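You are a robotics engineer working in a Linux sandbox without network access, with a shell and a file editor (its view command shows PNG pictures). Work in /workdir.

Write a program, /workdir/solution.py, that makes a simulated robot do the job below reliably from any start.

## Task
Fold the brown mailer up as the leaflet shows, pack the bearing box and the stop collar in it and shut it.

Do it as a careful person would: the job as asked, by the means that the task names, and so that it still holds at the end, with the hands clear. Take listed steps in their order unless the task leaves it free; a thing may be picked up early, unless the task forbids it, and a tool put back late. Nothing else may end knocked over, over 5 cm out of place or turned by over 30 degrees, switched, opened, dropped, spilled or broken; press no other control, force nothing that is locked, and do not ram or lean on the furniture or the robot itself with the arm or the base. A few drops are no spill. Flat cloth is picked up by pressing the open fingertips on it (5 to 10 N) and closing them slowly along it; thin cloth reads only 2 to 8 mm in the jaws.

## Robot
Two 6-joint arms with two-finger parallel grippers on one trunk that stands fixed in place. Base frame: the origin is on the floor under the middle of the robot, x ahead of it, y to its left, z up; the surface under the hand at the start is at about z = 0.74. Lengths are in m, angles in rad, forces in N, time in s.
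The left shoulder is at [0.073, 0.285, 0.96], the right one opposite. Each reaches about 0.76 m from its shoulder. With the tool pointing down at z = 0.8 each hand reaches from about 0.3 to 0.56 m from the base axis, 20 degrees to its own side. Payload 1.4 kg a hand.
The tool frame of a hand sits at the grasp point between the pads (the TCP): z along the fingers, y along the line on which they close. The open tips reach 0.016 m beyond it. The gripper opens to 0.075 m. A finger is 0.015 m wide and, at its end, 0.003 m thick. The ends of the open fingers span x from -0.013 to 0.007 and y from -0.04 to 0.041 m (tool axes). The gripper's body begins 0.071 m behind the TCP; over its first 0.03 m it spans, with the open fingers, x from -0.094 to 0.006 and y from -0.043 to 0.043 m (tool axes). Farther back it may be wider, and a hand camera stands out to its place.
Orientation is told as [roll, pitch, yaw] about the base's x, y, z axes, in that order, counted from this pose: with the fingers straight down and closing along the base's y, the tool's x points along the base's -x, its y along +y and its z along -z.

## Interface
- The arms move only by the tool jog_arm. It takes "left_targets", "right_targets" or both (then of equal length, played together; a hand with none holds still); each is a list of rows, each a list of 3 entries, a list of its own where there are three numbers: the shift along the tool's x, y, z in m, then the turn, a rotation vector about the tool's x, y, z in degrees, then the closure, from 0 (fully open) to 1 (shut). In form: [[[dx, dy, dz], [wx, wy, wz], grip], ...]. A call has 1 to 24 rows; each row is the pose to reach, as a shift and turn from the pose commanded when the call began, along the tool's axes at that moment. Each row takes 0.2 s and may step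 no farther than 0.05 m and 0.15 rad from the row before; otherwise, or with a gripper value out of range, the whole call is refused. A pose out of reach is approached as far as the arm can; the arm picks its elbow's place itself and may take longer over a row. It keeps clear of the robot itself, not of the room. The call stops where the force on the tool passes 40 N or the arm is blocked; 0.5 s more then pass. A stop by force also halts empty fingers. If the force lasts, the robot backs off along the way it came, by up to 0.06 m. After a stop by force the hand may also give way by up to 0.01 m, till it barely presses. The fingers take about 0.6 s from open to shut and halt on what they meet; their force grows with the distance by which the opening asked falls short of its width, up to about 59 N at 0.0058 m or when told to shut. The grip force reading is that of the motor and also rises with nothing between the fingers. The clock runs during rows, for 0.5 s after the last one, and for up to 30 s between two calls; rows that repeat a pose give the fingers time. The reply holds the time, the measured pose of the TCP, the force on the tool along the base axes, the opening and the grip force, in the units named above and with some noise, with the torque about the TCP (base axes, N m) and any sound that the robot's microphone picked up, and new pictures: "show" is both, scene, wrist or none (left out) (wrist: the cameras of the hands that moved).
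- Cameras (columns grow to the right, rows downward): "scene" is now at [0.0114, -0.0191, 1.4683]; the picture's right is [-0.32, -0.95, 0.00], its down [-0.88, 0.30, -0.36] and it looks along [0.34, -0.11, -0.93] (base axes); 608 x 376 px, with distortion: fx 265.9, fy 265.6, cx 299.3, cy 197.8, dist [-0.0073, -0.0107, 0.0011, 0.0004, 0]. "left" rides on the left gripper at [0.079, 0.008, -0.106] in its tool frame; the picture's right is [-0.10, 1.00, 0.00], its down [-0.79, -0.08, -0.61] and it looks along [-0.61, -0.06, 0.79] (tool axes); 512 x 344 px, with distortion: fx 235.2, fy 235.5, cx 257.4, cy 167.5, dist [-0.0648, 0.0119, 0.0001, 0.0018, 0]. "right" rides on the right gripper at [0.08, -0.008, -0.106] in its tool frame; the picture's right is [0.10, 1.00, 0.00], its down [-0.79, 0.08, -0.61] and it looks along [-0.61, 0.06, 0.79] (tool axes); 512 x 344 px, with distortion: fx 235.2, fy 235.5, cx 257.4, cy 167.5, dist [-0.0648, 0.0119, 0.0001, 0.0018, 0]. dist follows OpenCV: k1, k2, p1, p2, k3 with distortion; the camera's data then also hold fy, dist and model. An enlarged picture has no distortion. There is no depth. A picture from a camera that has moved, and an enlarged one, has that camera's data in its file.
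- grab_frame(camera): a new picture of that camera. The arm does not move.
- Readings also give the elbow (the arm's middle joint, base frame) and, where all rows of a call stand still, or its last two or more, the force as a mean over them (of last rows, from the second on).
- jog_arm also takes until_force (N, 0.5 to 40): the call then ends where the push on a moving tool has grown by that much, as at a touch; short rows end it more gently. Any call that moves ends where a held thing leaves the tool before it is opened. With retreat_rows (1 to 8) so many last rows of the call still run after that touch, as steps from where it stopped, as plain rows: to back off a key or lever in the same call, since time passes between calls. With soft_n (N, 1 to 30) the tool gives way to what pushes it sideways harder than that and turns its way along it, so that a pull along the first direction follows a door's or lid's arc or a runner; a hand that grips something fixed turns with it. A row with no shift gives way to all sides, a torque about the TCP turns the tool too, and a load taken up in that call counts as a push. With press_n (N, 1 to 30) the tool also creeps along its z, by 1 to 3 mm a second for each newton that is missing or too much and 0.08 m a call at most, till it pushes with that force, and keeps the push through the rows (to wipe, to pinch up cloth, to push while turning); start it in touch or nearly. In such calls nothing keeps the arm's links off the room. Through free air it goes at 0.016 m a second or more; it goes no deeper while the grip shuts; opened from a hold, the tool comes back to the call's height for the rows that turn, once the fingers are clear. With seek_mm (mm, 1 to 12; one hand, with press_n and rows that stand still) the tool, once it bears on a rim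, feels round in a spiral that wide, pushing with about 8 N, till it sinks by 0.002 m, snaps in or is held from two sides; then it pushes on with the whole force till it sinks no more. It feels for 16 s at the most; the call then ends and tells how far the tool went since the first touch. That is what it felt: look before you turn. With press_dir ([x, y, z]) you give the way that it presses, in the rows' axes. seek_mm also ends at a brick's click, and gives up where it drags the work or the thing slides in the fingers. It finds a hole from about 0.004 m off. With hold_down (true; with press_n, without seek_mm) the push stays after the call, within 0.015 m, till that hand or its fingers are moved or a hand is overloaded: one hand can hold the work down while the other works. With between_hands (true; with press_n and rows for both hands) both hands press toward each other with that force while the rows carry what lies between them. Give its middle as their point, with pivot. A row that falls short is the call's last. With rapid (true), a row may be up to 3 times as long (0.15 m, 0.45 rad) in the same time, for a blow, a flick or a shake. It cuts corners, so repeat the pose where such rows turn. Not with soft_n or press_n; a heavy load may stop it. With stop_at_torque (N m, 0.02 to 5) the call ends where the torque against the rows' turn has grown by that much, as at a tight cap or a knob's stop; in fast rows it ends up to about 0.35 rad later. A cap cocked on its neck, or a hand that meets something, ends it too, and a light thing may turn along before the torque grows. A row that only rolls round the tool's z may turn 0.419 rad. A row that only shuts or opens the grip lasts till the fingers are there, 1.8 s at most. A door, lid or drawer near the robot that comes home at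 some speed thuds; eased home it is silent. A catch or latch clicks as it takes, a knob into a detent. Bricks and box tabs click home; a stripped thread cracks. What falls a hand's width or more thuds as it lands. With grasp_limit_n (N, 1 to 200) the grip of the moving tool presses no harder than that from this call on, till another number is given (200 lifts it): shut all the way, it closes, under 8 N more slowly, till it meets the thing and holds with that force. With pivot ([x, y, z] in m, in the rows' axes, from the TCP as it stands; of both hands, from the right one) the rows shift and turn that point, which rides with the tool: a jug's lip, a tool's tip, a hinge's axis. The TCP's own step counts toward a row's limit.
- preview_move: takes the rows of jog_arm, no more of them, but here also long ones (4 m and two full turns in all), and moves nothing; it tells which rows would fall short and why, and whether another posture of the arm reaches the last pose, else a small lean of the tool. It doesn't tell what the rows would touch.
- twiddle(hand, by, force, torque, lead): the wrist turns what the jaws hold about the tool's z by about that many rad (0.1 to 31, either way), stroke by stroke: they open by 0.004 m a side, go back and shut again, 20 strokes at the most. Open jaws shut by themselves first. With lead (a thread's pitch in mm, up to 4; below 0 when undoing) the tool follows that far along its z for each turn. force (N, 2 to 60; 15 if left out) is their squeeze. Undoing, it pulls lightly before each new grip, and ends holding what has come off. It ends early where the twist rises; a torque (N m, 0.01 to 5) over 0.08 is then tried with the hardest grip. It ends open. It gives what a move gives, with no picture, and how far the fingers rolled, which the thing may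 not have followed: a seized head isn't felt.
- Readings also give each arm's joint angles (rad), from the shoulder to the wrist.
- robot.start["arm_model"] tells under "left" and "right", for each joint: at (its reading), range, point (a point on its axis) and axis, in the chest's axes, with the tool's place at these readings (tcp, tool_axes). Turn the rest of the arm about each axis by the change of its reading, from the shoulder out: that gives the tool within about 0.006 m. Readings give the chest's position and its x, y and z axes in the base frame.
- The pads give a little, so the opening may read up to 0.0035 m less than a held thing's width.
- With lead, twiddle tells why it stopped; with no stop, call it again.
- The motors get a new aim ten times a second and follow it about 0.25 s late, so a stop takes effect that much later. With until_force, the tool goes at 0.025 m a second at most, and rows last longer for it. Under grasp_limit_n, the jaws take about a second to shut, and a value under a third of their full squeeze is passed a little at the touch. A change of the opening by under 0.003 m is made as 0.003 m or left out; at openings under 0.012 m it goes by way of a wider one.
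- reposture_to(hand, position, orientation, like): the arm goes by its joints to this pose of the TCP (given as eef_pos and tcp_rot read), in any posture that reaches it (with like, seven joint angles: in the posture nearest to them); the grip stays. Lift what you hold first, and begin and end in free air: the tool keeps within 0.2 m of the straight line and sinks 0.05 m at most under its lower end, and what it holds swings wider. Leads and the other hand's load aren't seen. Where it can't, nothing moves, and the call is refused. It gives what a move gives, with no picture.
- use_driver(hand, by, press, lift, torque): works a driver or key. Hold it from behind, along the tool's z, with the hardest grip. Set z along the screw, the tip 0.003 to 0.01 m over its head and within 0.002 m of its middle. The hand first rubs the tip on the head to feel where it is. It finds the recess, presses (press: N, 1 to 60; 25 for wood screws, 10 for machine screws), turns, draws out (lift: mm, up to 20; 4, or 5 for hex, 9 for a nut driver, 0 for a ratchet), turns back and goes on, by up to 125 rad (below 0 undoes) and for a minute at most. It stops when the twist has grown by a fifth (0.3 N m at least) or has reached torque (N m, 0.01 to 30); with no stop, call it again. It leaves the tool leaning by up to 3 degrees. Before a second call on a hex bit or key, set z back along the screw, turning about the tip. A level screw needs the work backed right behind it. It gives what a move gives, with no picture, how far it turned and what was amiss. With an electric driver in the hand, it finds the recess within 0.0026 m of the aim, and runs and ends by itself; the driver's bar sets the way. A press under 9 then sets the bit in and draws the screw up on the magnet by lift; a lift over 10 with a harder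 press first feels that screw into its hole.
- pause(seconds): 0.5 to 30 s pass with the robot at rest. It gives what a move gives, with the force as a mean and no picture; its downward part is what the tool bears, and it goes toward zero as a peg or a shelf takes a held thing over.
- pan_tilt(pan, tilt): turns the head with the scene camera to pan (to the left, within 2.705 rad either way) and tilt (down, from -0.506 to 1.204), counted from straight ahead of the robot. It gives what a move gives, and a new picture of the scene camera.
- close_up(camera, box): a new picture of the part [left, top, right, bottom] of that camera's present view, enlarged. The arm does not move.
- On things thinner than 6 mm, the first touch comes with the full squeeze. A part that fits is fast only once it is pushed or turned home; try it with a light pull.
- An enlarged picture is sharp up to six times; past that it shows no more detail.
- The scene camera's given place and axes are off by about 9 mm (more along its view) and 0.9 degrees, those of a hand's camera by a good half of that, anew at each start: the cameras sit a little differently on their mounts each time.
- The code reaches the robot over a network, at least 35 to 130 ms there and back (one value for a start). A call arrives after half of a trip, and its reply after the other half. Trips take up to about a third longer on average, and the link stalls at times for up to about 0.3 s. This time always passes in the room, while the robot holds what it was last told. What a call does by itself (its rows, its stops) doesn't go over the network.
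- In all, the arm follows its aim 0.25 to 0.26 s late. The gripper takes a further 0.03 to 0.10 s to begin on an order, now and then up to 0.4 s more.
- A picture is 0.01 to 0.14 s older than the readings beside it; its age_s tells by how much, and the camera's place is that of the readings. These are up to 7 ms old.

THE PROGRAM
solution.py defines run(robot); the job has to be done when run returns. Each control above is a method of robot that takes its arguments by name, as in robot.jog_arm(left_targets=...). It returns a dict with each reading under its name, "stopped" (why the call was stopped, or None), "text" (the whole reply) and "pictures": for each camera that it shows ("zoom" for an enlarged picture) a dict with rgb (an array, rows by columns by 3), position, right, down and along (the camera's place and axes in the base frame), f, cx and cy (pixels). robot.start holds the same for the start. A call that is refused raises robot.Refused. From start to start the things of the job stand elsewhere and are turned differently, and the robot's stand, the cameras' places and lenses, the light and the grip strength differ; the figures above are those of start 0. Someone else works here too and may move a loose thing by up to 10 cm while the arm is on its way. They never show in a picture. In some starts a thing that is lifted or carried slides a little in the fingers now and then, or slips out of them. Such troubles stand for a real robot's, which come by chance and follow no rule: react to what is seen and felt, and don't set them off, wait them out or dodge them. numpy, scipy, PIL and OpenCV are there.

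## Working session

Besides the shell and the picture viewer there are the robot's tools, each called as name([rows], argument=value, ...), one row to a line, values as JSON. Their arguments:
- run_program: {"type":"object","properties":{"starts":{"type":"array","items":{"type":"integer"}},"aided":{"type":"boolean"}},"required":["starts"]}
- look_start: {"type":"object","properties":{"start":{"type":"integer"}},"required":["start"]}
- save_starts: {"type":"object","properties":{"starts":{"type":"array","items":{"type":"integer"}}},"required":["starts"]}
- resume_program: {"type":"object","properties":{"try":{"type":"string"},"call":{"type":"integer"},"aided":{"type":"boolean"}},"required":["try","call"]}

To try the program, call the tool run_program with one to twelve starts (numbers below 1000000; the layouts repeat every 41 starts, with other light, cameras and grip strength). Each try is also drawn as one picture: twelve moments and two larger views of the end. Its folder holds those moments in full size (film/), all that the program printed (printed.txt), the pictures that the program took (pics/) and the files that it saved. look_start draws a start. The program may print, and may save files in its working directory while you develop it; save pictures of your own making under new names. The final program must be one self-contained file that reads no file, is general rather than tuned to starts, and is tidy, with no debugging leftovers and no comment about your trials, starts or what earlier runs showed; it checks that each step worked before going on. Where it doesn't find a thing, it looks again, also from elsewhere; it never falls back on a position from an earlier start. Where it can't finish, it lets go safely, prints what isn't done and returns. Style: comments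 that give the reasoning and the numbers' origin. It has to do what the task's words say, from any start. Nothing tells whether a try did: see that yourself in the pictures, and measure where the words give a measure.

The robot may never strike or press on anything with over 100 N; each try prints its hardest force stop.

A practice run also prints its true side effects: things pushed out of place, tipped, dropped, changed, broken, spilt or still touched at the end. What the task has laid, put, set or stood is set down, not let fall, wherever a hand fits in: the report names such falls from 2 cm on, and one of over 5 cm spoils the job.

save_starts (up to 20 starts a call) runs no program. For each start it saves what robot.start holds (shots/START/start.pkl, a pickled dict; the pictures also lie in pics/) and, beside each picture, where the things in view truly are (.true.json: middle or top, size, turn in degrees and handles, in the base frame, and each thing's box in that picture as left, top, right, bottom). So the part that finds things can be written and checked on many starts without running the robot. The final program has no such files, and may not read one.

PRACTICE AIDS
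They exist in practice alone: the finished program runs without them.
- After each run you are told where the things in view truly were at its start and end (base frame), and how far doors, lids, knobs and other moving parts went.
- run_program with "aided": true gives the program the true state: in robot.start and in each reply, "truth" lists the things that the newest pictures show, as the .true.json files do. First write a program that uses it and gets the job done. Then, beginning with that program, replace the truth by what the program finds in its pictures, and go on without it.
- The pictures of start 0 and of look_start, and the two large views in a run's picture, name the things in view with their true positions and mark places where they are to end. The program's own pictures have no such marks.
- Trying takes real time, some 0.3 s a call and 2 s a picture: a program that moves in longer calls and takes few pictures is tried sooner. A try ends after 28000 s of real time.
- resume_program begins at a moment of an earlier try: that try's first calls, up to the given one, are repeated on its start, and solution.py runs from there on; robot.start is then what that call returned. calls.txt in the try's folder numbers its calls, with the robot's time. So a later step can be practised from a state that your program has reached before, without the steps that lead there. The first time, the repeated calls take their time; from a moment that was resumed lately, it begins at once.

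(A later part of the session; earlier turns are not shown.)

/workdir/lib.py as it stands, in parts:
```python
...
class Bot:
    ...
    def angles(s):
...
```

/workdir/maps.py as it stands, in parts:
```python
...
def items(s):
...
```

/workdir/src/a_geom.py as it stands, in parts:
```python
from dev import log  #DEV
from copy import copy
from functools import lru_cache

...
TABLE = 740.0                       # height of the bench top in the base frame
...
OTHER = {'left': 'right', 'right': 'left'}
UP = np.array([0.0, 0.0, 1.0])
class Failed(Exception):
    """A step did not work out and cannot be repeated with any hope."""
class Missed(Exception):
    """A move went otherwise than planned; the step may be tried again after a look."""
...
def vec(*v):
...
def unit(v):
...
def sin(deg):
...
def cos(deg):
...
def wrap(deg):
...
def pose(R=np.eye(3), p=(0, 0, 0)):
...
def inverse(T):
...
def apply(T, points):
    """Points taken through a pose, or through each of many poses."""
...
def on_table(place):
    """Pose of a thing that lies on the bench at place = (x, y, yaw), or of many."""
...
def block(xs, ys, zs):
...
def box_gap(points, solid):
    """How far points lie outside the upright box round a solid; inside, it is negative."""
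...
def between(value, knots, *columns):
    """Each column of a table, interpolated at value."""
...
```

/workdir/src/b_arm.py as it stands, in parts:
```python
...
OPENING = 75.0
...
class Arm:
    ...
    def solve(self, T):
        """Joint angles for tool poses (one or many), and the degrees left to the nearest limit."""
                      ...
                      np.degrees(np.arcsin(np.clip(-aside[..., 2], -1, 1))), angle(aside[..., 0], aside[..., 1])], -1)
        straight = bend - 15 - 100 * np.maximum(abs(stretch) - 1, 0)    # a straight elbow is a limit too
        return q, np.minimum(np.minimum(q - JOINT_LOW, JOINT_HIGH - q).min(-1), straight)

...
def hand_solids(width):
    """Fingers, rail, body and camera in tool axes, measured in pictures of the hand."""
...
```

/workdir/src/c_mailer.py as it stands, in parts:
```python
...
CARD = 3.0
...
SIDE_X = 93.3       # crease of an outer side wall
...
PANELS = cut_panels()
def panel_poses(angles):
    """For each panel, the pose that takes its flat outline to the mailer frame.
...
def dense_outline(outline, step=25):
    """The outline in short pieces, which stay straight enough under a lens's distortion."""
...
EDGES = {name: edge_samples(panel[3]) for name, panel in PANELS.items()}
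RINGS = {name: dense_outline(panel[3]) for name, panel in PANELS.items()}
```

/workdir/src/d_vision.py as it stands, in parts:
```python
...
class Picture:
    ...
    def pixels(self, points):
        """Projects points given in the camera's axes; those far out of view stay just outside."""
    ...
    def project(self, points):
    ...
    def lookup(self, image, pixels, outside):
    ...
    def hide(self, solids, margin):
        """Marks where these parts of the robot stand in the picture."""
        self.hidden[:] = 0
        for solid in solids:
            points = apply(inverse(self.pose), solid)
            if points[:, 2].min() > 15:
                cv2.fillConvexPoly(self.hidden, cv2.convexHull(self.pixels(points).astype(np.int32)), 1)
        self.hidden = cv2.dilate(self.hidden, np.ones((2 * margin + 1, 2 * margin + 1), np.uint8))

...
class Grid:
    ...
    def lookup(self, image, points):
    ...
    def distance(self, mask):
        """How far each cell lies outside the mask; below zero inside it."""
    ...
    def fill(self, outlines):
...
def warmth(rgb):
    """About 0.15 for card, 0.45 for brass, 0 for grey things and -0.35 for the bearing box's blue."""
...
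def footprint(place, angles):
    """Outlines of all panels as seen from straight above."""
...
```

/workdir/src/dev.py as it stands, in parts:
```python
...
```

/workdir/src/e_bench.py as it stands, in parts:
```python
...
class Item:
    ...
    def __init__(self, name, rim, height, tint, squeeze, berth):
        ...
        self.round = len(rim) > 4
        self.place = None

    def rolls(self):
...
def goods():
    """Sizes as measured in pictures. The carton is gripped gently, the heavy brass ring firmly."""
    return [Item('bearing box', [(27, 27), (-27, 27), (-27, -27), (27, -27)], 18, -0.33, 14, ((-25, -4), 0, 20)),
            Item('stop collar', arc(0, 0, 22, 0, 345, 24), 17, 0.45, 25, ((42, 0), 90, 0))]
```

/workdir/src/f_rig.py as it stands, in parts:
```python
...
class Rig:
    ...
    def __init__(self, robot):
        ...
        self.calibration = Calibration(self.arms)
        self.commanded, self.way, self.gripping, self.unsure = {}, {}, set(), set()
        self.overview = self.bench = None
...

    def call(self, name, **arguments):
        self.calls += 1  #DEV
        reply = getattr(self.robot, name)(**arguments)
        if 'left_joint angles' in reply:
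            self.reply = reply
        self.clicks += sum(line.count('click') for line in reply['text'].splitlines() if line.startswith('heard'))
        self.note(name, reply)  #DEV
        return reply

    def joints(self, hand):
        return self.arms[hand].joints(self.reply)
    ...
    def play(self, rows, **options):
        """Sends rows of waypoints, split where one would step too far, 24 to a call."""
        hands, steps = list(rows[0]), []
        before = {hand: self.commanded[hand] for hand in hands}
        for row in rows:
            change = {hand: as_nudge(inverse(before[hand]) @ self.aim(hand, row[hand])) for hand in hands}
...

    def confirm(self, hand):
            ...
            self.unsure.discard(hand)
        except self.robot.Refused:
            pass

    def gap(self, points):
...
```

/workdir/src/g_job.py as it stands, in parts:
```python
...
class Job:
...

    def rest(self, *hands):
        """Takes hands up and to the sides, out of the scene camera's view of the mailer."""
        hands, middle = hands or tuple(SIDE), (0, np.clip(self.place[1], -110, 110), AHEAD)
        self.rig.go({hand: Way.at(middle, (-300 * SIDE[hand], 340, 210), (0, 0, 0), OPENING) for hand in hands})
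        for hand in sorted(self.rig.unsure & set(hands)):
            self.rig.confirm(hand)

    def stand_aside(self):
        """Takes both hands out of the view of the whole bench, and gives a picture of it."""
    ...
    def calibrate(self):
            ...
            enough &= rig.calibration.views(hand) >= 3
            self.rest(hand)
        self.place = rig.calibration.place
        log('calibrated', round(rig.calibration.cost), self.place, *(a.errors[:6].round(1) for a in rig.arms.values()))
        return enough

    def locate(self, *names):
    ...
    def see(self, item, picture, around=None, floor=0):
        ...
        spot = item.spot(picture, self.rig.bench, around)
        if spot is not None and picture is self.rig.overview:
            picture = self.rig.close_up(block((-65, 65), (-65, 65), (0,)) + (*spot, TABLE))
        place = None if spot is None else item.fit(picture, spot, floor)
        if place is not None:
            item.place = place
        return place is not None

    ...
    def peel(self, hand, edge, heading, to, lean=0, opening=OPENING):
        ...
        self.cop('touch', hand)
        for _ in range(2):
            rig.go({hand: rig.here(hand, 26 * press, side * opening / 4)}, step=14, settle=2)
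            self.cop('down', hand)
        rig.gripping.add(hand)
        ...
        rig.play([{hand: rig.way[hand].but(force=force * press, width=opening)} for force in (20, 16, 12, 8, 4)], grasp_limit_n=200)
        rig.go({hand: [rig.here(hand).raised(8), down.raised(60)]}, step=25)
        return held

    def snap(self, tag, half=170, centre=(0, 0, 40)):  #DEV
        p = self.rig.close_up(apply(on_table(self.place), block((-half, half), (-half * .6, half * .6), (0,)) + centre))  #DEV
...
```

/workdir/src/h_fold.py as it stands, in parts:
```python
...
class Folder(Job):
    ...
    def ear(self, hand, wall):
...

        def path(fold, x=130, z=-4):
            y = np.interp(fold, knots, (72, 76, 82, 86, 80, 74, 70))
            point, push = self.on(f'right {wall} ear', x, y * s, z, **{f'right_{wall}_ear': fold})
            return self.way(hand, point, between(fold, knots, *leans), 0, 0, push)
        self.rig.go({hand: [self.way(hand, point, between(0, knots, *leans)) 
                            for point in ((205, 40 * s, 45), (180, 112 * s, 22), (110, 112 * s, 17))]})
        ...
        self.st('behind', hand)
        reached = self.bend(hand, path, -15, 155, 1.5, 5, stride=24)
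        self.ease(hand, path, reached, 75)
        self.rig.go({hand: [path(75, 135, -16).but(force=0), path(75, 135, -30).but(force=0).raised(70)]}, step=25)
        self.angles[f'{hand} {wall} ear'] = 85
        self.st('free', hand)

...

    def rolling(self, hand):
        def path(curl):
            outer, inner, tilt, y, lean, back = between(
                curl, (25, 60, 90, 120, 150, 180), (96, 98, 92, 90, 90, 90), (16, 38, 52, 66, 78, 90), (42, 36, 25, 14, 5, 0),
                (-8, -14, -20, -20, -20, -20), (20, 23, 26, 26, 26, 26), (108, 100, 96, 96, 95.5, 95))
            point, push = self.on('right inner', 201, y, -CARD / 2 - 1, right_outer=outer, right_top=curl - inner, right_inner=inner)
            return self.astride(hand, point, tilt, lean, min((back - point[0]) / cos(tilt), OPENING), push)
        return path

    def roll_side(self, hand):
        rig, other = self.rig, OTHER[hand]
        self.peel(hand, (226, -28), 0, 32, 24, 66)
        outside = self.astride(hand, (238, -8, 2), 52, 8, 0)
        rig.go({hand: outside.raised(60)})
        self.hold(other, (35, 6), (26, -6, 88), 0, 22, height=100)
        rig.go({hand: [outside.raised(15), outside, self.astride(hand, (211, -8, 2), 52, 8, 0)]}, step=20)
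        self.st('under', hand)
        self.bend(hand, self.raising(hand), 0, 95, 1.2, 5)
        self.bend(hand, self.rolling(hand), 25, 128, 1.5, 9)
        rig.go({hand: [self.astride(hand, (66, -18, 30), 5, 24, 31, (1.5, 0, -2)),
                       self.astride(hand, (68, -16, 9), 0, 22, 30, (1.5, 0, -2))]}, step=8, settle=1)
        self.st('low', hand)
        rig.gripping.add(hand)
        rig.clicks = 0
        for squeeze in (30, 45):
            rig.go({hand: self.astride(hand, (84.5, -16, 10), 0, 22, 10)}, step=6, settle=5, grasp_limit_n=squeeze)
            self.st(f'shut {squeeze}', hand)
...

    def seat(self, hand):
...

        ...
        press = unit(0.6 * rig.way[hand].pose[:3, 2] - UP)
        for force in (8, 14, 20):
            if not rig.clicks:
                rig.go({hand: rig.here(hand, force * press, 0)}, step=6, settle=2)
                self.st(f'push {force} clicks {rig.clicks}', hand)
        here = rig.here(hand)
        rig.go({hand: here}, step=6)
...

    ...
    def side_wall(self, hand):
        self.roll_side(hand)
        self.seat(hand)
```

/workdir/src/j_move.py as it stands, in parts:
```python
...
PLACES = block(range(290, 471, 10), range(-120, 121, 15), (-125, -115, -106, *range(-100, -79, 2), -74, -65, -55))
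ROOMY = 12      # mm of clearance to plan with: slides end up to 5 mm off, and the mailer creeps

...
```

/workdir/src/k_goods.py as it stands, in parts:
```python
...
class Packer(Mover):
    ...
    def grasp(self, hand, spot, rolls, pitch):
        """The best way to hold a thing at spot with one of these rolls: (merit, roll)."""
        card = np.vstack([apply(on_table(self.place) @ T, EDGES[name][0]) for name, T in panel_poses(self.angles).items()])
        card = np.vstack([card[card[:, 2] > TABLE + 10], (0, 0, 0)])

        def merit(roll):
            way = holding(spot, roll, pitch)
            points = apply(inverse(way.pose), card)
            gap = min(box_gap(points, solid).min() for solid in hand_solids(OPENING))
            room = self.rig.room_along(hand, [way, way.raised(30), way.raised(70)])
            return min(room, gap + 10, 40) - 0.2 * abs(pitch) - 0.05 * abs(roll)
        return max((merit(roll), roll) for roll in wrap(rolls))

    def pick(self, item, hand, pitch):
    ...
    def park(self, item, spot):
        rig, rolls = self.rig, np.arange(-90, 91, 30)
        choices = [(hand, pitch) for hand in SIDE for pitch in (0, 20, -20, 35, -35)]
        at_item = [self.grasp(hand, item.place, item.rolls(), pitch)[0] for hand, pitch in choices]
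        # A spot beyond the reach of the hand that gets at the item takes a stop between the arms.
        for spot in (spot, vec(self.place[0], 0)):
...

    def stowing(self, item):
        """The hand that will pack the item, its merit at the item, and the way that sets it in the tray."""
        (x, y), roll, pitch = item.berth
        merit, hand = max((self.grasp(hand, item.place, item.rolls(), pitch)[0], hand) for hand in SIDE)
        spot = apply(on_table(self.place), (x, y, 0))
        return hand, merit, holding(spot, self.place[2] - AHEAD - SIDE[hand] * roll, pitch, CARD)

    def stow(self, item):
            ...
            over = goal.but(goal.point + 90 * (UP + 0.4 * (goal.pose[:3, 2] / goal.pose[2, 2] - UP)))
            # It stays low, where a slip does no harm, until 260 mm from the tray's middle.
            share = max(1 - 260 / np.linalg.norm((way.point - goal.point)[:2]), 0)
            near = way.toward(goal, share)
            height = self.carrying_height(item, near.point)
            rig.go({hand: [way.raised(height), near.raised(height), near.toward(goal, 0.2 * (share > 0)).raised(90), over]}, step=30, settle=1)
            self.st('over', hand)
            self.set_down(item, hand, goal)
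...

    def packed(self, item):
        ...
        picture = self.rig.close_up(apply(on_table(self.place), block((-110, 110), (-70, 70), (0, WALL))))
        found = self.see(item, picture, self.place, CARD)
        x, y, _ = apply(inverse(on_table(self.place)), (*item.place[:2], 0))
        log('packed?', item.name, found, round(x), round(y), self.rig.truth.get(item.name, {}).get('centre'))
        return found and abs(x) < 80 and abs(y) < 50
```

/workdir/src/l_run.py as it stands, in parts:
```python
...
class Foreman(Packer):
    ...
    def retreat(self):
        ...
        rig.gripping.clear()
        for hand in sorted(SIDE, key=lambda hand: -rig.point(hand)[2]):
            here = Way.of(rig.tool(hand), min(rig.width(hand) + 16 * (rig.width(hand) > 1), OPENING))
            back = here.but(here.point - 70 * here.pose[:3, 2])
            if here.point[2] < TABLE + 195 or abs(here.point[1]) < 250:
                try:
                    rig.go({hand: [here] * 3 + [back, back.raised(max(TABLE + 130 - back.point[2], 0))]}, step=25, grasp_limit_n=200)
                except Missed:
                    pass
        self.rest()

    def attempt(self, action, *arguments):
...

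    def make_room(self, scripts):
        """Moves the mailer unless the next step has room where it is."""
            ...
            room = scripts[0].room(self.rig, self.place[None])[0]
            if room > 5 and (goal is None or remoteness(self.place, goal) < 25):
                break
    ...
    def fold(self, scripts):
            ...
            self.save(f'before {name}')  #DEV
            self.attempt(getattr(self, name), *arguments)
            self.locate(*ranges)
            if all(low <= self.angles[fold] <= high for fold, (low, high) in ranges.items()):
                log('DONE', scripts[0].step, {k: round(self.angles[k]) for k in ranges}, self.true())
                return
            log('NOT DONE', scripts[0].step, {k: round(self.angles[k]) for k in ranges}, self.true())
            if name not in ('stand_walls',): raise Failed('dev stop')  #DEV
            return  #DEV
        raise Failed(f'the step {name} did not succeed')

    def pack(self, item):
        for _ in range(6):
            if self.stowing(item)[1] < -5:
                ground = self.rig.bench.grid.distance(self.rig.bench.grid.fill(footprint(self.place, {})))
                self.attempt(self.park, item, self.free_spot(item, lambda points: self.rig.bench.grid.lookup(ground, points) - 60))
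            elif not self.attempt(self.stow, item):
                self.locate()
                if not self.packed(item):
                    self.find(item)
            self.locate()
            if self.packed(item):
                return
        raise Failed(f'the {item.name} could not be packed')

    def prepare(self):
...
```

```bash
cd /workdir && for s in 0 4; do grep -m1 -A16 "before ear_in" runs/082_start$s/log.txt | grep -E "bend|free" | tr -s ' ' | sed -E 's/\[ /[/g; s/ M\[.*//; s/[LR]LW=[-0-9]* //g; s/ (lid|TF|FW|[LR]FE|[LR]WT|[LR]IW)=[-0-9]*//g; s/^[0-9]+ [0-9]+s //' | tail -n 5; done; echo; awk '/before ear_in/{n++} n==3' runs/082_start6/log.txt | head -n 22 | tr -s ' ' | sed -E 's/\[ /[/g; s/[LR]LW=[-0-9]* //g; s/ (lid|TF|BW|[LR]BE|[LR]WT|[LR]IW|LFE)=[-0-9]*//g; s/^[0-9]+ [0-9]+s //' | cut -c1-170; echo;  awk '/before ear_in/{n++} n==3' runs/082_start9/log.txt | head -n 18 | tr -s ' ' | sed -E 's/\[ /[/g; s/[LR]LW=[-0-9]* //g; s/ (lid|TF|BW|[LR]BE|[LR]WT|[LR]IW|LFE)=[-0-9]*//g; s/^[0-9]+ [0-9]+s //' | cut -c1-170
```

```text
bend 81 f1.2 l [-100.4 14.2 26.7] e[-1. -1. -0.] F[-1.1 1.1 -0.8] w0.0 | BW=92 LBE=84 LOW=-1 RBE=-45
bend 106 f1.3 l [-82.7 14.2 25.5] e[1. -1. 0.] F[-0.5 -0.2 0.5] w0.0 | BW=91 LBE=106 LOW=-1
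bend 130 f1.2 l [-68.7 24.2 20.3] e[-1. 2. 0.] F[-0.9 0.4 -1.3] w0.0 | BW=87 LBE=128 LOW=-1 RBE=-45
bend 155 f1.2 l [-57.2 36.1 16.1] e[-1. 2. 0.] F[-1.1 -0.1 -0.7] w0.0 | BW=85 LBE=150 RBE=-45
free l [-129.6 15.2 92.3] e[1. -4. -4.] F[1.1 -0.6 -1.1] w0.0 | LBE=77 RBE=-45
bend 83 f1.2 r [99.2 14. 25.9] e[0. -1. -0.] F[0.6 0.5 -0.5] w0.0 | BW=92 LBE=-45 RBE=82 ROW=-1
bend 107 f1.2 r [82.6 16. 23.4] e[1. 1. -0.] F[2. 0.7 -1.8] w0.0 | BW=91 LBE=-45 RBE=104 ROW=-1
bend 133 f1.2 r [66.4 25.1 20.8] e[-0. 3. 2.] F[0.8 1.1 1.1] w0.0 | BW=88 LBE=-45 RBE=127 ROW=-1
bend 157 f0.8 r [55.7 36.5 14.6] e[1. 1. 0.] F[0.7 -0.4 -0.5] w0.0 | BW=86 LBE=-45 RBE=151 RLW=19
free r [129.8 14.9 92.3] e[-1. -3. -3.] F[-0.9 -0.1 -1.4] w0.0 | LBE=-45 RBE=78 RLW=19

SAVED 235 before ear_in 442s
hold l [-176.1 -6.1 6.2] e[0. 1. -1.] F[-6.6 3.6 29. ] w72.0 | FW=94 RFE=-38 M[460, -74, 742] -92.0
behind r [126.8 -66.3 18.9] e[-1. 4. 1.] F[0.6 -0.2 1.1] w0.0 | FW=102 RFE=-11 M[465, -73, 742] -90.0
bend 13 f1.5 r [129.5 -50.7 19.7] e[-1. 3. 2.] F[-0.4 -0.5 0.1] w0.0 | FW=102 RFE=5 M[465, -73, 742] -90.0
bend 27 f1.1 r [121.4 -43.8 19.7] e[-3. -9. -2.] F[0.5 -2.2 -0.4] w0.0 | FW=102 RFE=17 ROW=-2 M[465, -73, 742] -90.0
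bend 40 f1.8 r [113.6 -39.4 22.3] e[-5. -12. -2.] F[2.4 -3. 0.5] w0.0 | FW=102 LOW=1 RFE=25 ROW=-4 M[466, -73, 743] -90.0 tilt 1
bend 50 f2.4 r [107.5 -38.4 23. ] e[-4. -17. -3.] F[2.4 -3.3 0.7] w0.0 | FW=102 LOW=1 RFE=27 ROW=-4 M[469, -73, 743] -89.0 tilt 1
bend 71 f3.0 r [99.4 -34.9 27.8] e[-5. -17. 0.] F[2. -4.1 0.9] w0.0 | FW=102 LOW=1 RFE=28 ROW=-4 M[474, -73, 743] -88.0 tilt 1
bend 102 f2.9 r [88.1 -36.3 27.7] e[-2. -21. -1.] F[4.3 -4. 1.2] w0.0 | FW=102 LOW=1 RFE=27 ROW=-4 M[477, -72, 743] -87.0 tilt 1
bend 141 f2.3 r [67.7 -37.4 27.4] e[-2. -16. 5.] F[1.2 -2.7 1.4] w0.0 | FW=108 LOW=1 RFE=16 ROW=-4 M[478, -72, 743] -86.0 tilt 1
bend 172 f0.7 r [58.3 -48.3 18.2] e[4. -10. 3.] F[2.2 -2.2 0.8] w0.0 | FW=109 LOW=1 RFE=15 ROW=-4 M[478, -72, 743] -86.0 tilt 1
free r [129.1 -22.2 95.2] e[-1. -2. -3.] F[0.3 0.9 -1.4] w0.0 | FW=94 RFE=5 M[482, -72, 742] -85.0
locate ('right front ear', 'front', 'back') [484.4 -72.3 -85.4 85. 92.1 84. ] moved [22.3 1.9 6.6] 238 0.88 iou 0.92 | RFE=5 M[482, -72, 742] -85.0
DONE ('ear_in', 'right', 'front') {'right front ear': 85, 'front': 92, 'back': 84} | RFE=5 M[482, -72, 742] -85.0
room ('ear_in', 'left', 'front') 30

SAVED 214 before ear_in 421s
hold l [-174.2 -9.4 2.6] e[3. -2. -4.] F[-5.7 1.8 27.9] w72.0 | FW=94 RFE=-39 M[452, -92, 742] -91.0
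behind r [128.6 -68.9 18.1] e[1. 2. 1.] F[-0.3 -1.4 1.5] w0.0 | FW=100 RFE=-8 M[454, -91, 742] -90.0
bend 13 f1.5 r [131.1 -51.8 21.2] e[1. 2. 3.] F[0.7 -0.8 0.7] w0.0 | FW=100 RFE=8 M[454, -91, 742] -90.0
bend 35 f1.2 r [123.3 -38.2 22.7] e[-1. -3. 0.] F[0.9 0.3 -0.5] w0.0 | FW=98 RFE=27 ROW=-2 M[454, -91, 742] -90.0 tilt 1
bend 54 f1.4 r [113.6 -29.6 23.8] e[-0. -5. -3.] F[1.1 -0.7 -1.1] w0.0 | FW=95 RFE=46 ROW=-2 M[454, -91, 742] -90.0 tilt 1
bend 77 f1.7 r [102.5 -20.5 31.3] e[0. -2. 2.] F[1.3 -1.6 1.6] w0.0 | FW=93 LOW=1 RFE=72 ROW=-3 M[454, -91, 743] -90.0 tilt 1
bend 103 f1.8 r [84.1 -18.3 32.6] e[-2. -2. 4.] F[0.8 0.1 0.3] w0.0 | FW=88 RFE=107 ROW=-2 M[454, -91, 742] -90.0
bend 130 f1.5 r [67.6 -26.2 26.1] e[-2. -4. 3.] F[-0.2 -0.4 0.6] w0.0 | FW=84 RFE=134 M[454, -91, 742] -90.0
bend 155 f1.0 r [56.6 -37.3 20.1] e[1. -2. 3.] F[0.5 0.6 0.8] w0.0 | FW=84 RFE=158 M[454, -91, 742] -90.0
free r [132. -23.4 94.5] e[1. -3. -5.] F[-0.7 0.6 -1.7] w0.0 | RFE=82 M[454, -91, 742] -90.0
locate ('right front ear', 'front', 'back') [453.4 -92.1 -89.9 85. 81.2 83.9] moved [2.7 0. 0.8] 254 0.94 iou 0.907 | RFE=82 M[454, -91, 742] -90.0
DONE ('ear_in', 'right', 'front') {'right front ear': 85, 'front': 81, 'back': 84} | RFE=82 M[454, -91, 742] -90.0
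room ('ear_in', 'left', 'front') 30
```

```bash
cd /workdir && cat > /tmp/w.py <<'E'
import sys,glob; sys.path.insert(0,'/workdir/src')
from l_run import *
for s,n in ((4,443),(5,468),(9,430),(14,460)):
    j=pickle.load(open(sorted(glob.glob(f'runs/082_start{s}/state_*.pkl'),key=lambda f:int(f.split('_')[-1][:-4]))[-1],'rb'))
    rgb=cv2.imread(f'runs/082_start{s}/pics/{n}_zoom.png')[...,::-1]*j.rig.gains['scene']
    w=warmth(cv2.GaussianBlur(rgb,(0,0),1.5))
    print(s,'floor',np.percentile(w[130:250,330:450],[5,50,95,99.9]),'lid',np.median(w[10:40,200:400]),'inner wall',np.percentile(w[80:250,140:480],[99,99.9]))
    ov=j.rig.overview
    p=ov.project(np.array([[*j.items[1].place[:2],TABLE+10]]))[0].astype(int); ww=warmth(ov.rgb)[p[1]-8:p[1]+9,p[0]-8:p[0]+9]; print('   collar',np.percentile(ww,[50,80,95]))
E
python /tmp/w.py; ls runs/072*/pics | tr '\n' ' ' | cut -c1-600
```

```text
4 floor [0.16 0.17 0.17 0.18] lid 0.15571943 inner wall [0.19 0.21]
   collar [0.26 0.36 0.46]
5 floor [0.16 0.16 0.17 0.18] lid 0.15391238 inner wall [0.21 0.21]
   collar [-0.01 -0.01 -0.01]
9 floor [0.16 0.16 0.17 0.17] lid 0.14684215 inner wall [0.2  0.21]
   collar [-0.02 -0.01 -0.01]
14 floor [0.15 0.16 0.17 0.17] lid 0.15019742 inner wall [0.2  0.21]
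   collar [0.24 0.32 0.47]
480_zoom.json 480_zoom.png 488_zoom.json 488_zoom.png 512_zoom.json 512_zoom.png 536_zoom.json 536_zoom.png 550_zoom.json 550_zoom.png 561_zoom.json 561_zoom.png 562_zoom.json 562_zoom.png 584_zoom.json 584_zoom.png 585_scene.json 585_scene.png 
```

```bash
cd /workdir && grep -n "\.hide(" src/*.py; cat > /tmp/bend.py <<'E'
import sys,glob,re; sys.path.insert(0,'/workdir/src')
from l_run import *
# reach (mm from the shoulder's pitch axis to the wrist) used by each step where it was done
a,b=LINKS[1,2],np.linalg.norm(LINKS[2]); print('full',a+b)
for s in (0,3,4,5,6,7,8,9,14):
    out=[]; seen=set()
    for f in sorted(glob.glob(f'runs/082_start{s}/state_*.pkl'),key=lambda f:int(f.split('_')[-1][:-4])):
        j=pickle.load(open(f,'rb')); sc=j.scripts[j.k]
        m=min(j.rig.arms[h].solve(on_table(j.place)@P)[0][:,2].min() for h,P in sc.poses.items())-13.76
        out.append(f"{sc.step[0][:6]}:{a+b-np.sqrt(a*a+b*b+2*a*b*cos(m)):.0f}")
    print(s,*out)
E
python /tmp/bend.py
```

```text
src/f_rig.py:211:        picture.hide(solids, 6 if hand else int(picture.focal[0] / 130))
full 516.2399651125888
0 lift_b:36 lift_f:67 fold_b:11 fold_f:130 ear_in:47 ear_in:54 ear_in:158 ear_in:148 stand_:70 side_w:117
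3 lift_b:7 lift_f:43 fold_b:2 fold_f:57 ear_in:93 ear_in:33 ear_in:144 ear_in:147 stand_:85 side_w:89 press_:94 side_w:108 press_:65 fold_w:48
4 lift_b:63 lift_f:71 fold_b:38 fold_f:109 ear_in:79 ear_in:12 ear_in:130 ear_in:116 stand_:17 side_w:87 press_:20 side_w:44 press_:110 fold_w:33
5 lift_b:39 lift_f:3 fold_b:65 fold_f:70 ear_in:77 ear_in:26 ear_in:133 ear_in:130 stand_:56 side_w:90 press_:67 side_w:81 press_:70 fold_w:28
6 lift_b:9 lift_f:37 fold_b:21 fold_f:55 ear_in:63 ear_in:23 ear_in:120 ear_in:68 stand_:131 side_w:139 press_:126 side_w:149
7 lift_b:8
8 lift_b:4
9 lift_b:19 lift_f:70 fold_b:12 fold_f:109 ear_in:82 ear_in:18 ear_in:134 ear_in:116 stand_:16 side_w:84 press_:17 side_w:41 press_:119 fold_w:44
14 lift_b:0 lift_f:18 fold_b:17 fold_f:53 ear_in:65 ear_in:39 ear_in:130 ear_in:114 stand_:14 side_w:80 press_:14 side_w:36 press_:111 fold_w:35
```

```bash
cd /workdir && python - <<'E'
def rep(p,a,b):
    s=open(p).read(); assert s.count(a)==1,(p,a,s.count(a)); open(p,'w').write(s.replace(a,b))
rep('src/b_arm.py',"""        straight = bend - 15 - 100 * np.maximum(abs(stretch) - 1, 0)    # a straight elbow is a limit too
""","""        # A straight elbow is a limit too. It comes so suddenly that it is counted in mm, 3 to the degree.
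        straight = (a + b - 3 - np.hypot(out, up)) / 3
""")
rep('src/j_move.py',"ROOMY = 12      # mm of clearance to plan with: slides end up to 5 mm off, and the mailer creeps","ROOMY = 22      # mm of clearance to plan with: slides end up to 5 mm off, and the mailer creeps")
rep('src/d_vision.py','''        """Marks where these parts of the robot stand in the picture."""
        self.hidden[:] = 0
        for solid in solids:
            points = apply(inverse(self.pose), solid)
            if points[:, 2].min() > 15:
                cv2.fillConvexPoly(self.hidden, cv2.convexHull(self.pixels(points).astype(np.int32)), 1)
        self.hidden = cv2.dilate(self.hidden, np.ones((2 * margin + 1, 2 * margin + 1), np.uint8))''','''        """Marks where these solids stand in the picture, with a margin in pixels."""
        mask = np.zeros(self.size, np.uint8)
        for solid in solids:
            points = apply(inverse(self.pose), solid)
            if points[:, 2].min() > 15:
                cv2.fillConvexPoly(mask, cv2.convexHull(self.pixels(points).astype(np.int32)), 1)
        self.hidden |= cv2.dilate(mask, np.ones((2 * margin + 1, 2 * margin + 1), np.uint8))''')
E
timeout 500 python /tmp/m8.py 2>&1 | sed 's/\[(.*//' | cut -c1-230
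```

```text
0 [355. -94. -20.] 11 
   r [320 -30 -90]33x1/1 [ 450  -15 -106]26x4/1 [470 -30 -88]31x8/1 [370  30 -88]32x1/0 [350 -15 -90]31x2/0 -25 
   l [320 -45 -65]30x1/1 [450  60 -80]27x4/1 [450  45 -94]32x2/1 [450  45 -88]34x6/1 [350 -15 -90]31x1/0 [350  15 -90]30x2/0 -30 
1 [ 280.  -21. -105.] 11 
   r [ 300  -15 -106]30x1/1 [ 460  -15 -106]30x4/1 [450 -15 -90]23x8/1 [380  15 -90]32x1/0 [350 -30 -90]30x2/0 -25 
   l [310 -30 -86]30x1/1 [460   0 -74]31x4/1 [460  30 -90]32x8/1 [350 -15 -88]30x1/0 [350   0 -94]33x2/0 -25 
2 [ 300.  -71. -122.] 10 
   r [ 320  -90 -106]47x1/1 [ 460  -75 -106]27x4/1 [470 -15 -88]31x8/1 [360  15 -90]31x1/0 [350 -45 -96]28x2/0 -25 
   l [310 -30 -84]31x1/1 [450  60 -82]28x4/1 [470  30 -94]30x8/1 [370 -15 -92]22x3/0 -20 
3 [ 408.    6. -103.] 9 
   r [ 360   15 -115]32x1/1 [ 460    0 -106]36x1/1 [ 420   45 -100]24x3/1 [470  15 -86]30x6/1 [470  30 -96]31x2/1 [340 -45 -98]22x1/0 [340 -45 -94]25x2/0 -35 
   l [340 -15 -98]1x1/1 [450 -15 -90]30x1/1 [430   0 -80]32x3/1 [ 420   45 -100]26x2/2 [470  45 -94]27x6/1 [340 -60 -96]31x1/0 [340 -45 -98]22x1/0 [350 -45 -94]33x1/0 -54 
4 [ 376. -136.   38.] 13 
   r [310 -75 -94]30x1/2 [ 450  -45 -106]26x4/1 [460 -60 -90]38x8/1 [370  30 -88]31x1/0 [360 -15 -90]30x2/0 -25 
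   l [300 -60 -74]30x1/2 [460  15 -74]36x4/1 [460  45 -98]33x2/1 [460  30 -90]38x6/1 [370 -15 -90]30x1/0 [370  30 -88]31x2/0 -30 
5 [ 238.   14. -115.] 14 
   r [ 290   75 -100]19x1/1 [440  75 -94]21x1/1 [ 410  -75 -115]22x3/1 [450 -15 -90]28x8/1 [360  15 -90]33x1/0 [350 -30 -90]30x2/0 -30 
   l [290 105 -80]20x1/1 [ 440  120 -100]26x1/1 [420 120 -74]31x3/1 [ 390  -30 -106]30x2/1 [430 -60 -84]30x6/1 [380 -45 -94]30x1/0 [360   0 -92]29x2/0 -35 
6 [466. -63. -77.] 8 
   r [ 420 -120 -106]24x1/1 [470 -90 -92]32x1/1 [ 450  -75 -100]34x3/1 [470 -30 -86]30x8/1 [390  15 -88]18x3/0 -25 
   l [420 120 -74]18x1/1 [470  60 -84]28x1/1 [440  60 -82]31x3/1 [460  45 -90]32x8/1 [390   0 -90]24x1/0 [390  15 -88]17x2/0 -30 
7 [ 310. -179. -107.] 11 
   r [300  30 -98]28x1/1 [450  30 -94]31x1/1 [ 410  -75 -115]30x3/1 [460 -45 -90]32x8/1 [340  30 -90]30x1/0 [360   0 -88]31x2/0 -30 
   l [330  15 -65]33x1/2 [450  45 -80]27x4/1 [ 430   30 -100]35x2/1 [430  15 -84]30x6/1 [370   0 -88]30x1/0 [360  30 -88]30x2/0 -30 
8 [ 377. -188.  -69.] 10 
   r [ 360 -120 -100]31x1/1 [ 460  -90 -106]34x4/1 [460 -75 -90]37x8/1 [380  15 -90]30x1/0 [350 -15 -90]31x2/0 -25 
   l [340 -30 -74]34x1/1 [460  15 -74]30x4/1 [470  30 -94]30x8/1 [380 -30 -94]30x1/0 [350   0 -94]30x2/0 -25 
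9 [336.  14. -95.] 9 
   r [320  15 -96]34x1/1 [ 460  -45 -106]29x4/1 [470 -45 -86]30x8/1 [370  30 -88]32x1/0 [370   0 -88]30x2/0 -25 
   l [330  15 -94]31x1/0 [460  45 -74]33x4/1 [450 -45 -90]23x8/1 [380 -30 -92]31x1/0 [360   0 -92]30x2/0 -25 
```

```bash
cd /workdir && for s in 0 3 4 5 6 9 14; do awk '/before ear_in/{on=1;m=0} on&&/ bend /{for(i=1;i<=NF;i++) if($i~/^f[0-9]/){v=substr($i,2)+0; if(v>m)m=v}} on&&/ free /{printf "%s ",m; on=0}' runs/082_start$s/log.txt; echo -n "| "; done; echo
python - <<'E'
def rep(p,a,b):
    s=open(p).read(); assert s.count(a)==1,(p,a,s.count(a)); open(p,'w').write(s.replace(a,b))
# rig
rep('src/f_rig.py',"""        reply = getattr(self.robot, name)(**arguments)
""","""        try:
            reply = getattr(self.robot, name)(**arguments)
        except self.robot.Refused as refusal:
            for hand in SIDE:
                self.take_pose(hand)
                self.unsure.add(hand)
            raise Missed(f'{name} was refused: {refusal}') from refusal
""")
rep('src/f_rig.py',"""        except self.robot.Refused:
            pass
""","""        except Missed:
            pass
""")
rep('src/f_rig.py',"self.commanded, self.way, self.gripping, self.unsure = {}, {}, set(), set()","self.commanded, self.way = {}, {}\n        self.gripping, self.unsure, self.resting = set(), set(), set()")
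rep('src/f_rig.py',"""        hands, steps = list(rows[0]), []
""","""        hands, steps = list(rows[0]), []
        self.resting -= set(hands)
""")
# job
rep('src/g_job.py',"""        for hand in sorted(self.rig.unsure & set(hands)):
            self.rig.confirm(hand)
""","""        for hand in sorted(self.rig.unsure & set(hands)):
            self.rig.confirm(hand)
        self.rig.resting |= set(hands)
""")
rep('src/g_job.py',"""        place = None if spot is None else item.fit(picture, spot, floor)
        if place is not None:
""","""        if spot is None:
            return False
        ends = np.array([picture.pose[:3, 3], (*spot, TABLE + 10)])
        frames = {name: on_table(self.place) @ T for name, T in panel_poses(self.angles).items()}
        screens = [apply(T, RINGS[name]) for name, T in frames.items() if apply(inverse(T), ends)[:, 2].prod() < 0]
        picture.hide(screens, max(4, int(picture.focal[0] / 200)))
        place = item.fit(picture, spot, floor)
        if place is not None:
""")
rep('src/g_job.py',"""        if spot is not None and picture is self.rig.overview:
            picture = self.rig.close_up(block((-65, 65), (-65, 65), (0,)) + (*spot, TABLE))
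        if spot is None:
            return False
""","""        if spot is None:
            return False
        if picture is self.rig.overview:
            picture = self.rig.close_up(block((-65, 65), (-65, 65), (0,)) + (*spot, TABLE))
""")
rep('src/g_job.py',"""        rig.go({hand: [rig.here(hand).raised(8), down.raised(60)]}, step=25)
        return held
""","""        rig.go({hand: [rig.here(hand).raised(8), down.raised(60)]}, step=25)
        if not held:
            raise Missed('the finger did not catch the edge of the card')
""")
# ears
rep('src/h_fold.py',"""            y = np.interp(fold, knots, (72, 76, 82, 86, 80, 74, 70))
            point, push = self.on(f'right {wall} ear', x, y * s, z, **{f'right_{wall}_ear': fold})
            return self.way(hand, point, between(fold, knots, *leans), 0, 0, push)
""","""            y, lift = between(fold, knots, (70, 72, 80, 86, 80, 74, 70), (0.4, 0.7, 0.5, 0, 0, 0, 0))
            point, push = self.on(f'right {wall} ear', x, y * s, z, **{f'right_{wall}_ear': fold})
            return self.way(hand, point, between(fold, knots, *leans), 0, 0, unit(push + (s < 0) * lift * UP))
""")
rep('src/h_fold.py',"""        reached = self.bend(hand, path, -15, 155, 1.5, 5, stride=24)
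        self.ease(hand, path, reached, 75)
        self.rig.go({hand: [path(75, 135, -16).but(force=0), path(75, 135, -30).but(force=0).raised(70)]}, step=25)
        self.angles[f'{hand} {wall} ear'] = 85
""","""        reached = self.bend(hand, path, -15, 155 if s < 0 else 164, 1.5, 2.9, stride=24)
        left = min(reached - 20, 75)
        self.ease(hand, path, reached, left)
        self.rig.go({hand: [path(left, 135, -16).but(force=0), path(left, 135, -30).but(force=0).raised(70)]}, step=25)
        self.angles[f'{hand} {wall} ear'] = 85 if reached > 145 else 10
""")
# side walls
rep('src/h_fold.py',"""    def rolling(self, hand):
        def path(curl):
            outer, inner, tilt, y, lean, back = between(
                curl, (25, 60, 90, 120, 150, 180), (96, 98, 92, 90, 90, 90), (16, 38, 52, 66, 78, 90), (42, 36, 25, 14, 5, 0),
                (-8, -14, -20, -20, -20, -20), (20, 23, 26, 26, 26, 26), (108, 100, 96, 96, 95.5, 95))
            point, push = self.on('right inner', 201, y, -CARD / 2 - 1, right_outer=outer, right_top=curl - inner, right_inner=inner)
            return self.astride(hand, point, tilt, lean, min((back - point[0]) / cos(tilt), OPENING), push)
        return path

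    def roll_side(self, hand):
        rig, other = self.rig, OTHER[hand]
""","""    def rolling(self, hand):
        def path(curl):
            outer, inner, tilt, y, lean, back = between(
                curl, (25, 60, 90, 120, 150, 180), (96, 98, 92, 90, 90, 90), (16, 38, 52, 66, 78, 90), (42, 36, 25, 14, 5, 0),
                (-8, -14, -20, -20, -20, -20), (20, 23, 26, 26, 26, 26), (108, 100, 96, 96, 95.5, 95))
            point, push = self.on('right inner', 201, y, -CARD / 2 - 1, right_outer=outer, right_top=curl - inner, right_inner=inner)
            return self.astride(hand, point, tilt, lean, min((back - point[0]) / cos(tilt), OPENING), push)
        return path

    def catch_side(self, hand):
        \"\"\"Takes a side wall that has sprung open again between the jaws and stands it up.\"\"\"
        rig, start = self.rig, self.angles[f'{hand} outer']

        def path(fold, out=0):
            point, push = self.on('right outer', SIDE_X + 42, -20, -3 - out, right_outer=fold)
            tilt = 112 - fold
            return self.astride(hand, point - 62 * vec(cos(tilt), 0, -sin(tilt)), tilt, 22, 62, push)
        outside = path(start, 8).but(force=0)
        rig.go({hand: outside.but(outside.point - 70 * outside.pose[:3, 2])})
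        self.hold(OTHER[hand], (35, 6), (26, -6, 88), 0, 22, height=100)
        rig.go({hand: outside}, step=20)
        self.bend(hand, path, start, 92, 1, 5)

    def raise_side(self, hand):
        rig, other = self.rig, OTHER[hand]
""")
rep('src/h_fold.py',"""        self.bend(hand, self.rolling(hand), 25, 128, 1.5, 9)
""","""
    def roll_side(self, hand, start):
        rig = self.rig
        self.bend(hand, self.rolling(hand), start, 128, 1.5, 9)
""")
rep('src/h_fold.py',"""        for force in (8, 14, 20):
            if not rig.clicks:
                rig.go({hand: rig.here(hand, force * press, 0)}, step=6, settle=2)
                self.st(f'push {force} clicks {rig.clicks}', hand)
""","""        rig.go({hand: rig.here(hand, 20 * press, 0)}, step=6, settle=2)
        self.st(f'push clicks {rig.clicks}', hand)
""")
rep('src/h_fold.py',"""        self.roll_side(hand)
        self.seat(hand)""","""        sprung = self.angles.get(f'{hand} outer', 0) > 30
        if sprung:
            if self.angles.get(f'{OTHER[hand]} outer', 0) < 30:
                self.stand_walls(OTHER[hand])
            self.catch_side(hand)
        else:
            self.raise_side(hand)
        self.roll_side(hand, 85 if sprung else 25)
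        self.seat(hand)""")
# goods
rep('src/c_mailer.py',"RINGS = {name: dense_outline(panel[3]) for name, panel in PANELS.items()}","""RINGS = {name: dense_outline(panel[3]) for name, panel in PANELS.items()}
FACES = {name: np.vstack([ring + share * (ring.mean(0) - ring) for share in (0, 0.35, 0.7)]) for name, ring in RINGS.items()}""")
rep('src/k_goods.py',"""        card = np.vstack([apply(on_table(self.place) @ T, EDGES[name][0]) for name, T in panel_poses(self.angles).items()])
        card = np.vstack([card[card[:, 2] > TABLE + 10], (0, 0, 0)])

        def merit(roll):
            way = holding(spot, roll, pitch)
            points = apply(inverse(way.pose), card)
            gap = min(box_gap(points, solid).min() for solid in hand_solids(OPENING))
            room = self.rig.room_along(hand, [way, way.raised(30), way.raised(70)])
            return min(room, gap + 10, 40) - 0.2 * abs(pitch) - 0.05 * abs(roll)
        return max((merit(roll), roll) for roll in wrap(rolls))
""","""        card = np.vstack([apply(on_table(self.place) @ T, FACES[name]) for name, T in panel_poses(self.angles).items()])
        card = np.vstack([card[card[:, 2] > TABLE + 10], (0, 0, 0)])

        def merit(roll):
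            ways = [holding(spot, roll, pitch).raised(height) for height in (0, 30, 60)]
            passing = [self.resting(hand).toward(ways[-1], share) for share in (0.4, 0.6, 0.8)]
            points = np.vstack([apply(inverse(way.pose), card) for way in ways + passing])
            gap = min(box_gap(points, solid).min() for solid in hand_solids(OPENING))
            return min(self.rig.room_along(hand, ways), gap - 12, 40) - 0.2 * abs(pitch) - 0.05 * abs(roll)
        return max((merit(roll), roll) for roll in wrap(rolls))

    def access(self, item):
        \"\"\"The merit of taking the item where it lies, for each hand and pitch.\"\"\"
        return {(hand, pitch): self.grasp(hand, item.place, item.rolls(), pitch)[0]
                for hand in SIDE for pitch in (0, 20, -20, 35, -35)}
""")
rep('src/k_goods.py',"""        rig, rolls = self.rig, np.arange(-90, 91, 30)
        choices = [(hand, pitch) for hand in SIDE for pitch in (0, 20, -20, 35, -35)]
        at_item = [self.grasp(hand, item.place, item.rolls(), pitch)[0] for hand, pitch in choices]
""","""        rig, rolls = self.rig, np.arange(-90, 91, 30)
        choices, at_item = zip(*self.access(item).items())
""")
rep('src/k_goods.py',"""            # It stays low, where a slip does no harm, until 260 mm from the tray's middle.
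            share = max(1 - 260 / np.linalg.norm((way.point - goal.point)[:2]), 0)
            near = way.toward(goal, share)
            height = self.carrying_height(item, near.point)
            rig.go({hand: [way.raised(height), near.raised(height), near.toward(goal, 0.2 * (share > 0)).raised(90), over]}, step=30, settle=1)
""","""            # It stays low, where a slip does no harm, until it is beside the tray and clear of the wings.
            x, y, z = apply(inverse(on_table(self.place)), way.point)
            beside = (np.clip(x, -250, 250), np.clip(y, -200, -15), z) if abs(x) > 200 else (x, y, z)
            near = goal.but(apply(on_table(self.place), beside)) if abs(x) > 200 else way
            height = self.carrying_height(item, near.point)
            rig.go({hand: [way.raised(height), near.raised(height), near.toward(goal, 0.25 * (abs(x) > 200)).raised(90), over]}, step=30, settle=1)
""")
rep('src/g_job.py',"""    def rest(self, *hands):
        \"\"\"Takes hands up and to the sides, out of the scene camera's view of the mailer.\"\"\"
        hands, middle = hands or tuple(SIDE), (0, np.clip(self.place[1], -110, 110), AHEAD)
        self.rig.go({hand: Way.at(middle, (-300 * SIDE[hand], 340, 210), (0, 0, 0), OPENING) for hand in hands})
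""","""    def resting(self, hand):
        \"\"\"Up and to the side, out of the scene camera's view of the mailer.\"\"\"
        return Way.at((0, np.clip(self.place[1], -110, 110), AHEAD), (-300 * SIDE[hand], 340, 210), (0, 0, 0), OPENING)

    def rest(self, *hands):
        hands = hands or tuple(SIDE)
        self.rig.go({hand: self.resting(hand) for hand in hands})
""")
rep('src/e_bench.py',"((-25, -4), 0, 20)","((-25, 0), 0, 20)")
# foreman
rep('src/l_run.py',"""        for hand in sorted(SIDE, key=lambda hand: -rig.point(hand)[2]):
            here = Way.of(rig.tool(hand), min(rig.width(hand) + 16 * (rig.width(hand) > 1), OPENING))
            back = here.but(here.point - 70 * here.pose[:3, 2])
            if here.point[2] < TABLE + 195 or abs(here.point[1]) < 250:
                try:
                    rig.go({hand: [here] * 3 + [back, back.raised(max(TABLE + 130 - back.point[2], 0))]}, step=25, grasp_limit_n=200)
                except Missed:
                    pass
        self.rest()
""","""        for hand in sorted(set(SIDE) - rig.resting, key=lambda hand: -rig.point(hand)[2]):
            here = Way.of(rig.tool(hand), min(rig.width(hand) + 16 * (rig.width(hand) > 1), OPENING))
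            back = here.but(here.point - 70 * here.pose[:3, 2])
            with suppress(Missed):
                rig.go({hand: [here] * 3 + [back, back.raised(max(TABLE + 130 - back.point[2], 0))]}, step=25, grasp_limit_n=200)
        for hand in 2 * tuple(SIDE):
            if hand not in rig.resting:
                with suppress(Missed):
                    self.rest(hand)
""")
rep('src/a_geom.py',"from copy import copy\n","from contextlib import suppress\nfrom copy import copy\n")
rep('src/l_run.py',"""    def make_room(self, scripts):""","""    def make_room(self, scripts, wanted=ROOMY - 6):""")
rep('src/l_run.py',"if room > 5 and (goal is None","if room > wanted and (goal is None")
rep('src/l_run.py',"""        for _ in range(2):
            self.make_room(scripts)
""","""        for tries in range(3):
            if tries:
                self.make_room(scripts[:1], 26)
            else:
                self.make_room(scripts)
""")
rep('src/l_run.py',"""            if name not in ('stand_walls',): raise Failed('dev stop')  #DEV
            return  #DEV
""","""            for hand in SIDE:       # a side wall that has not caught unrolls as it falls back
                if (outer := self.angles.get(f'{hand} outer', 0)) < 75:
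                    self.angles[f'{hand} top'], self.angles[f'{hand} inner'] = (47, 65) if outer > 30 else (0, 0)
""")
rep('src/l_run.py',"""    def pack(self, item):
        for _ in range(6):
            if self.stowing(item)[1] < -5:
                ground = self.rig.bench.grid.distance(self.rig.bench.grid.fill(footprint(self.place, {})))
                self.attempt(self.park, item, self.free_spot(item, lambda points: self.rig.bench.grid.lookup(ground, points) - 60))
            elif not self.attempt(self.stow, item):
                self.locate()
                if not self.packed(item):
                    self.find(item)
            self.locate()
            if self.packed(item):
                return
        raise Failed(f'the {item.name} could not be packed')
""","""    def pack(self, item, scripts):
        grid = self.rig.bench.grid
        for _ in range(8):
            ground = grid.distance(grid.fill(footprint(self.place, {})))
            if self.stowing(item)[1] > -5:
                self.make_room(scripts)
                self.attempt(self.stow, item)
            elif max(self.access(item).values()) > -8:
                self.attempt(self.park, item, self.free_spot(item, lambda points: grid.lookup(ground, points) - 30))
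            else:
                self.attempt(self.drag, self.place + (*(50 * unit((self.place - item.place)[:2])), 0))
            self.locate()
            if self.packed(item):
                return
            self.find(item)
            self.rest()
        raise Failed(f'the {item.name} could not be packed')
""")
rep('src/l_run.py',"""                    if not self.packed(item):
                        self.pack(item)""","""                    self.pack(item, self.scripts[k:])""")
rep('src/k_goods.py',"""            self.rest(hand)
            self.find(item)
            return False
""","""            self.rest(hand)
            self.find(item)
            self.rest()
            return False
""")
E
cat > /tmp/w2.py <<'E'
import sys,glob,json; sys.path.insert(0,'/workdir/src')
from l_run import *
import dev; dev.ECHO=True
for s,n in ((4,443),(5,468),(9,430),(14,460)):
    j=pickle.load(open(sorted(glob.glob(f'runs/082_start{s}/state_*.pkl'),key=lambda f:int(f.split('_')[-1][:-4]))[-1],'rb'))
    d=json.load(open(f'runs/082_start{s}/pics/{n}_zoom.json')); d['rgb']=cv2.imread(f'runs/082_start{s}/pics/{n}_zoom.png')[...,::-1]
    p=j.rig.picture(d); print(s,[j.see(it,p,j.place,CARD) for it in j.items], [round(j.stowing(it)[1]) for it in j.items])
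E
timeout 200 python /tmp/w2.py
```

```text
1.5 1.5 3.4 1.9 | 1.5 1.5 1.8 1.8 | 1.5 1.5 1.5 1.9 | 1.5 1.5 2 1.7 | 1.7 1.5 3 2.6 | 1.5 1.5 1.8 2.2 | 1.5 1.5 1.8 1.8 | 
  item bearing box [384.7  35.8   3.1] miss 0.9 23
4 [True, False] [-14, 31]
  item bearing box [383.3  -6.9  87.6] miss 4.6 27
5 [False, False] [33, 40]
  item bearing box [384.2  21.9   1.7] miss 1.1 23
9 [True, False] [-15, 38]
  item bearing box [384.9   5.7  -2.9] miss 0.5 19
14 [True, False] [-14, 40]
```

```bash
cd /workdir && python - <<'E'
def rep(p,a,b):
    s=open(p).read(); assert s.count(a)==1,(p,a,s.count(a)); open(p,'w').write(s.replace(a,b))
rep('src/h_fold.py',"1.5, 2.9, stride=24)","1.5, 4, stride=24)")
rep('src/g_job.py',"max(4, int(picture.focal[0] / 200))","max(5, int(picture.focal[0] / 130))")
rep('src/k_goods.py',"""        found = self.see(item, picture, self.place, CARD)
        x, y, _ = apply(inverse(on_table(self.place)), (*item.place[:2], 0))
        log('packed?', item.name, found, round(x), round(y), self.rig.truth.get(item.name, {}).get('centre'))
        return found and abs(x) < 80 and abs(y) < 50
""","""        spot = item.place if self.see(item, picture, self.place, CARD) else item.spot(picture, self.rig.bench, self.place)
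        if spot is not None:
            x, y, _ = apply(inverse(on_table(self.place)), (*spot[:2], 0))
            log('packed?', item.name, round(x), round(y), self.rig.truth.get(item.name, {}).get('centre'))
            if abs(x) < 75 and abs(y) < 50:
                item.place, item.inside = vec(*spot[:2], 0), vec(x, y)
        return item.inside is not None
""")
rep('src/e_bench.py',"        self.place = None\n","        self.place = self.inside = None\n")
rep('src/k_goods.py',"""        (x, y), roll, pitch = item.berth
        merit, hand = max((self.grasp(hand, item.place, item.rolls(), pitch)[0], hand) for hand in SIDE)
        spot = apply(on_table(self.place), (x, y, 0))
        return hand, merit, holding(spot, self.place[2] - AHEAD - SIDE[hand] * roll, pitch, CARD)
""","""        aside, roll, pitch = item.berth
        merit, hand = max((self.grasp(hand, item.place, item.rolls(), pitch)[0], hand) for hand in SIDE)
        berth = vec(-SIDE[hand] * aside, 0, 0)
        # If the other item has come to lie in that half of the tray, this one is set on top of it.
        floor = CARD + sum(other.height for other in self.items
                           if other.inside is not None and np.linalg.norm(other.inside - berth[:2]) < 49)
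        return hand, merit, holding(apply(on_table(self.place), berth), self.place[2] - AHEAD - SIDE[hand] * roll, pitch, floor)
""")
rep('src/e_bench.py',"((-25, 0), 0, 20)","(25, 0, 20)")
rep('src/e_bench.py',"((42, 0), 90, 0)","(42, 90, 0)")
rep('src/l_run.py',"""            self.attempt(getattr(self, name), *arguments)
            self.locate(*ranges)
            if all(low <= self.angles[fold] <= high for fold, (low, high) in ranges.items()):
""","""            before = self.place
            self.attempt(getattr(self, name), *arguments)
            self.locate(*ranges)
            # A front ear stands against card in the picture. One that jams shoves the mailer along instead.
            jammed = name == 'ear_in' and remoteness(self.place, before) > 16 and tries < 2
            if not jammed and all(low <= self.angles[fold] <= high for fold, (low, high) in ranges.items()):
""")
E
sed -i "s/^    d=json.load/    for it in j.items: it.inside=None\n    d=json.load/; s/, \[round(j.stowing.*/)/" /tmp/w2.py; timeout 200 python /tmp/w2.py
```

```text
  item bearing box [384.5  36.4   1.8] miss 0.5 19
4 [True, False]
  item bearing box [382.3  -6.   86.7] miss 0.5 19
5 [True, False]
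  item bearing box [384.1  22.5  90.1] miss 0.6 19
9 [True, False]
  item bearing box [384.9   5.7  -2.9] miss 0.5 19
14 [True, False]
```

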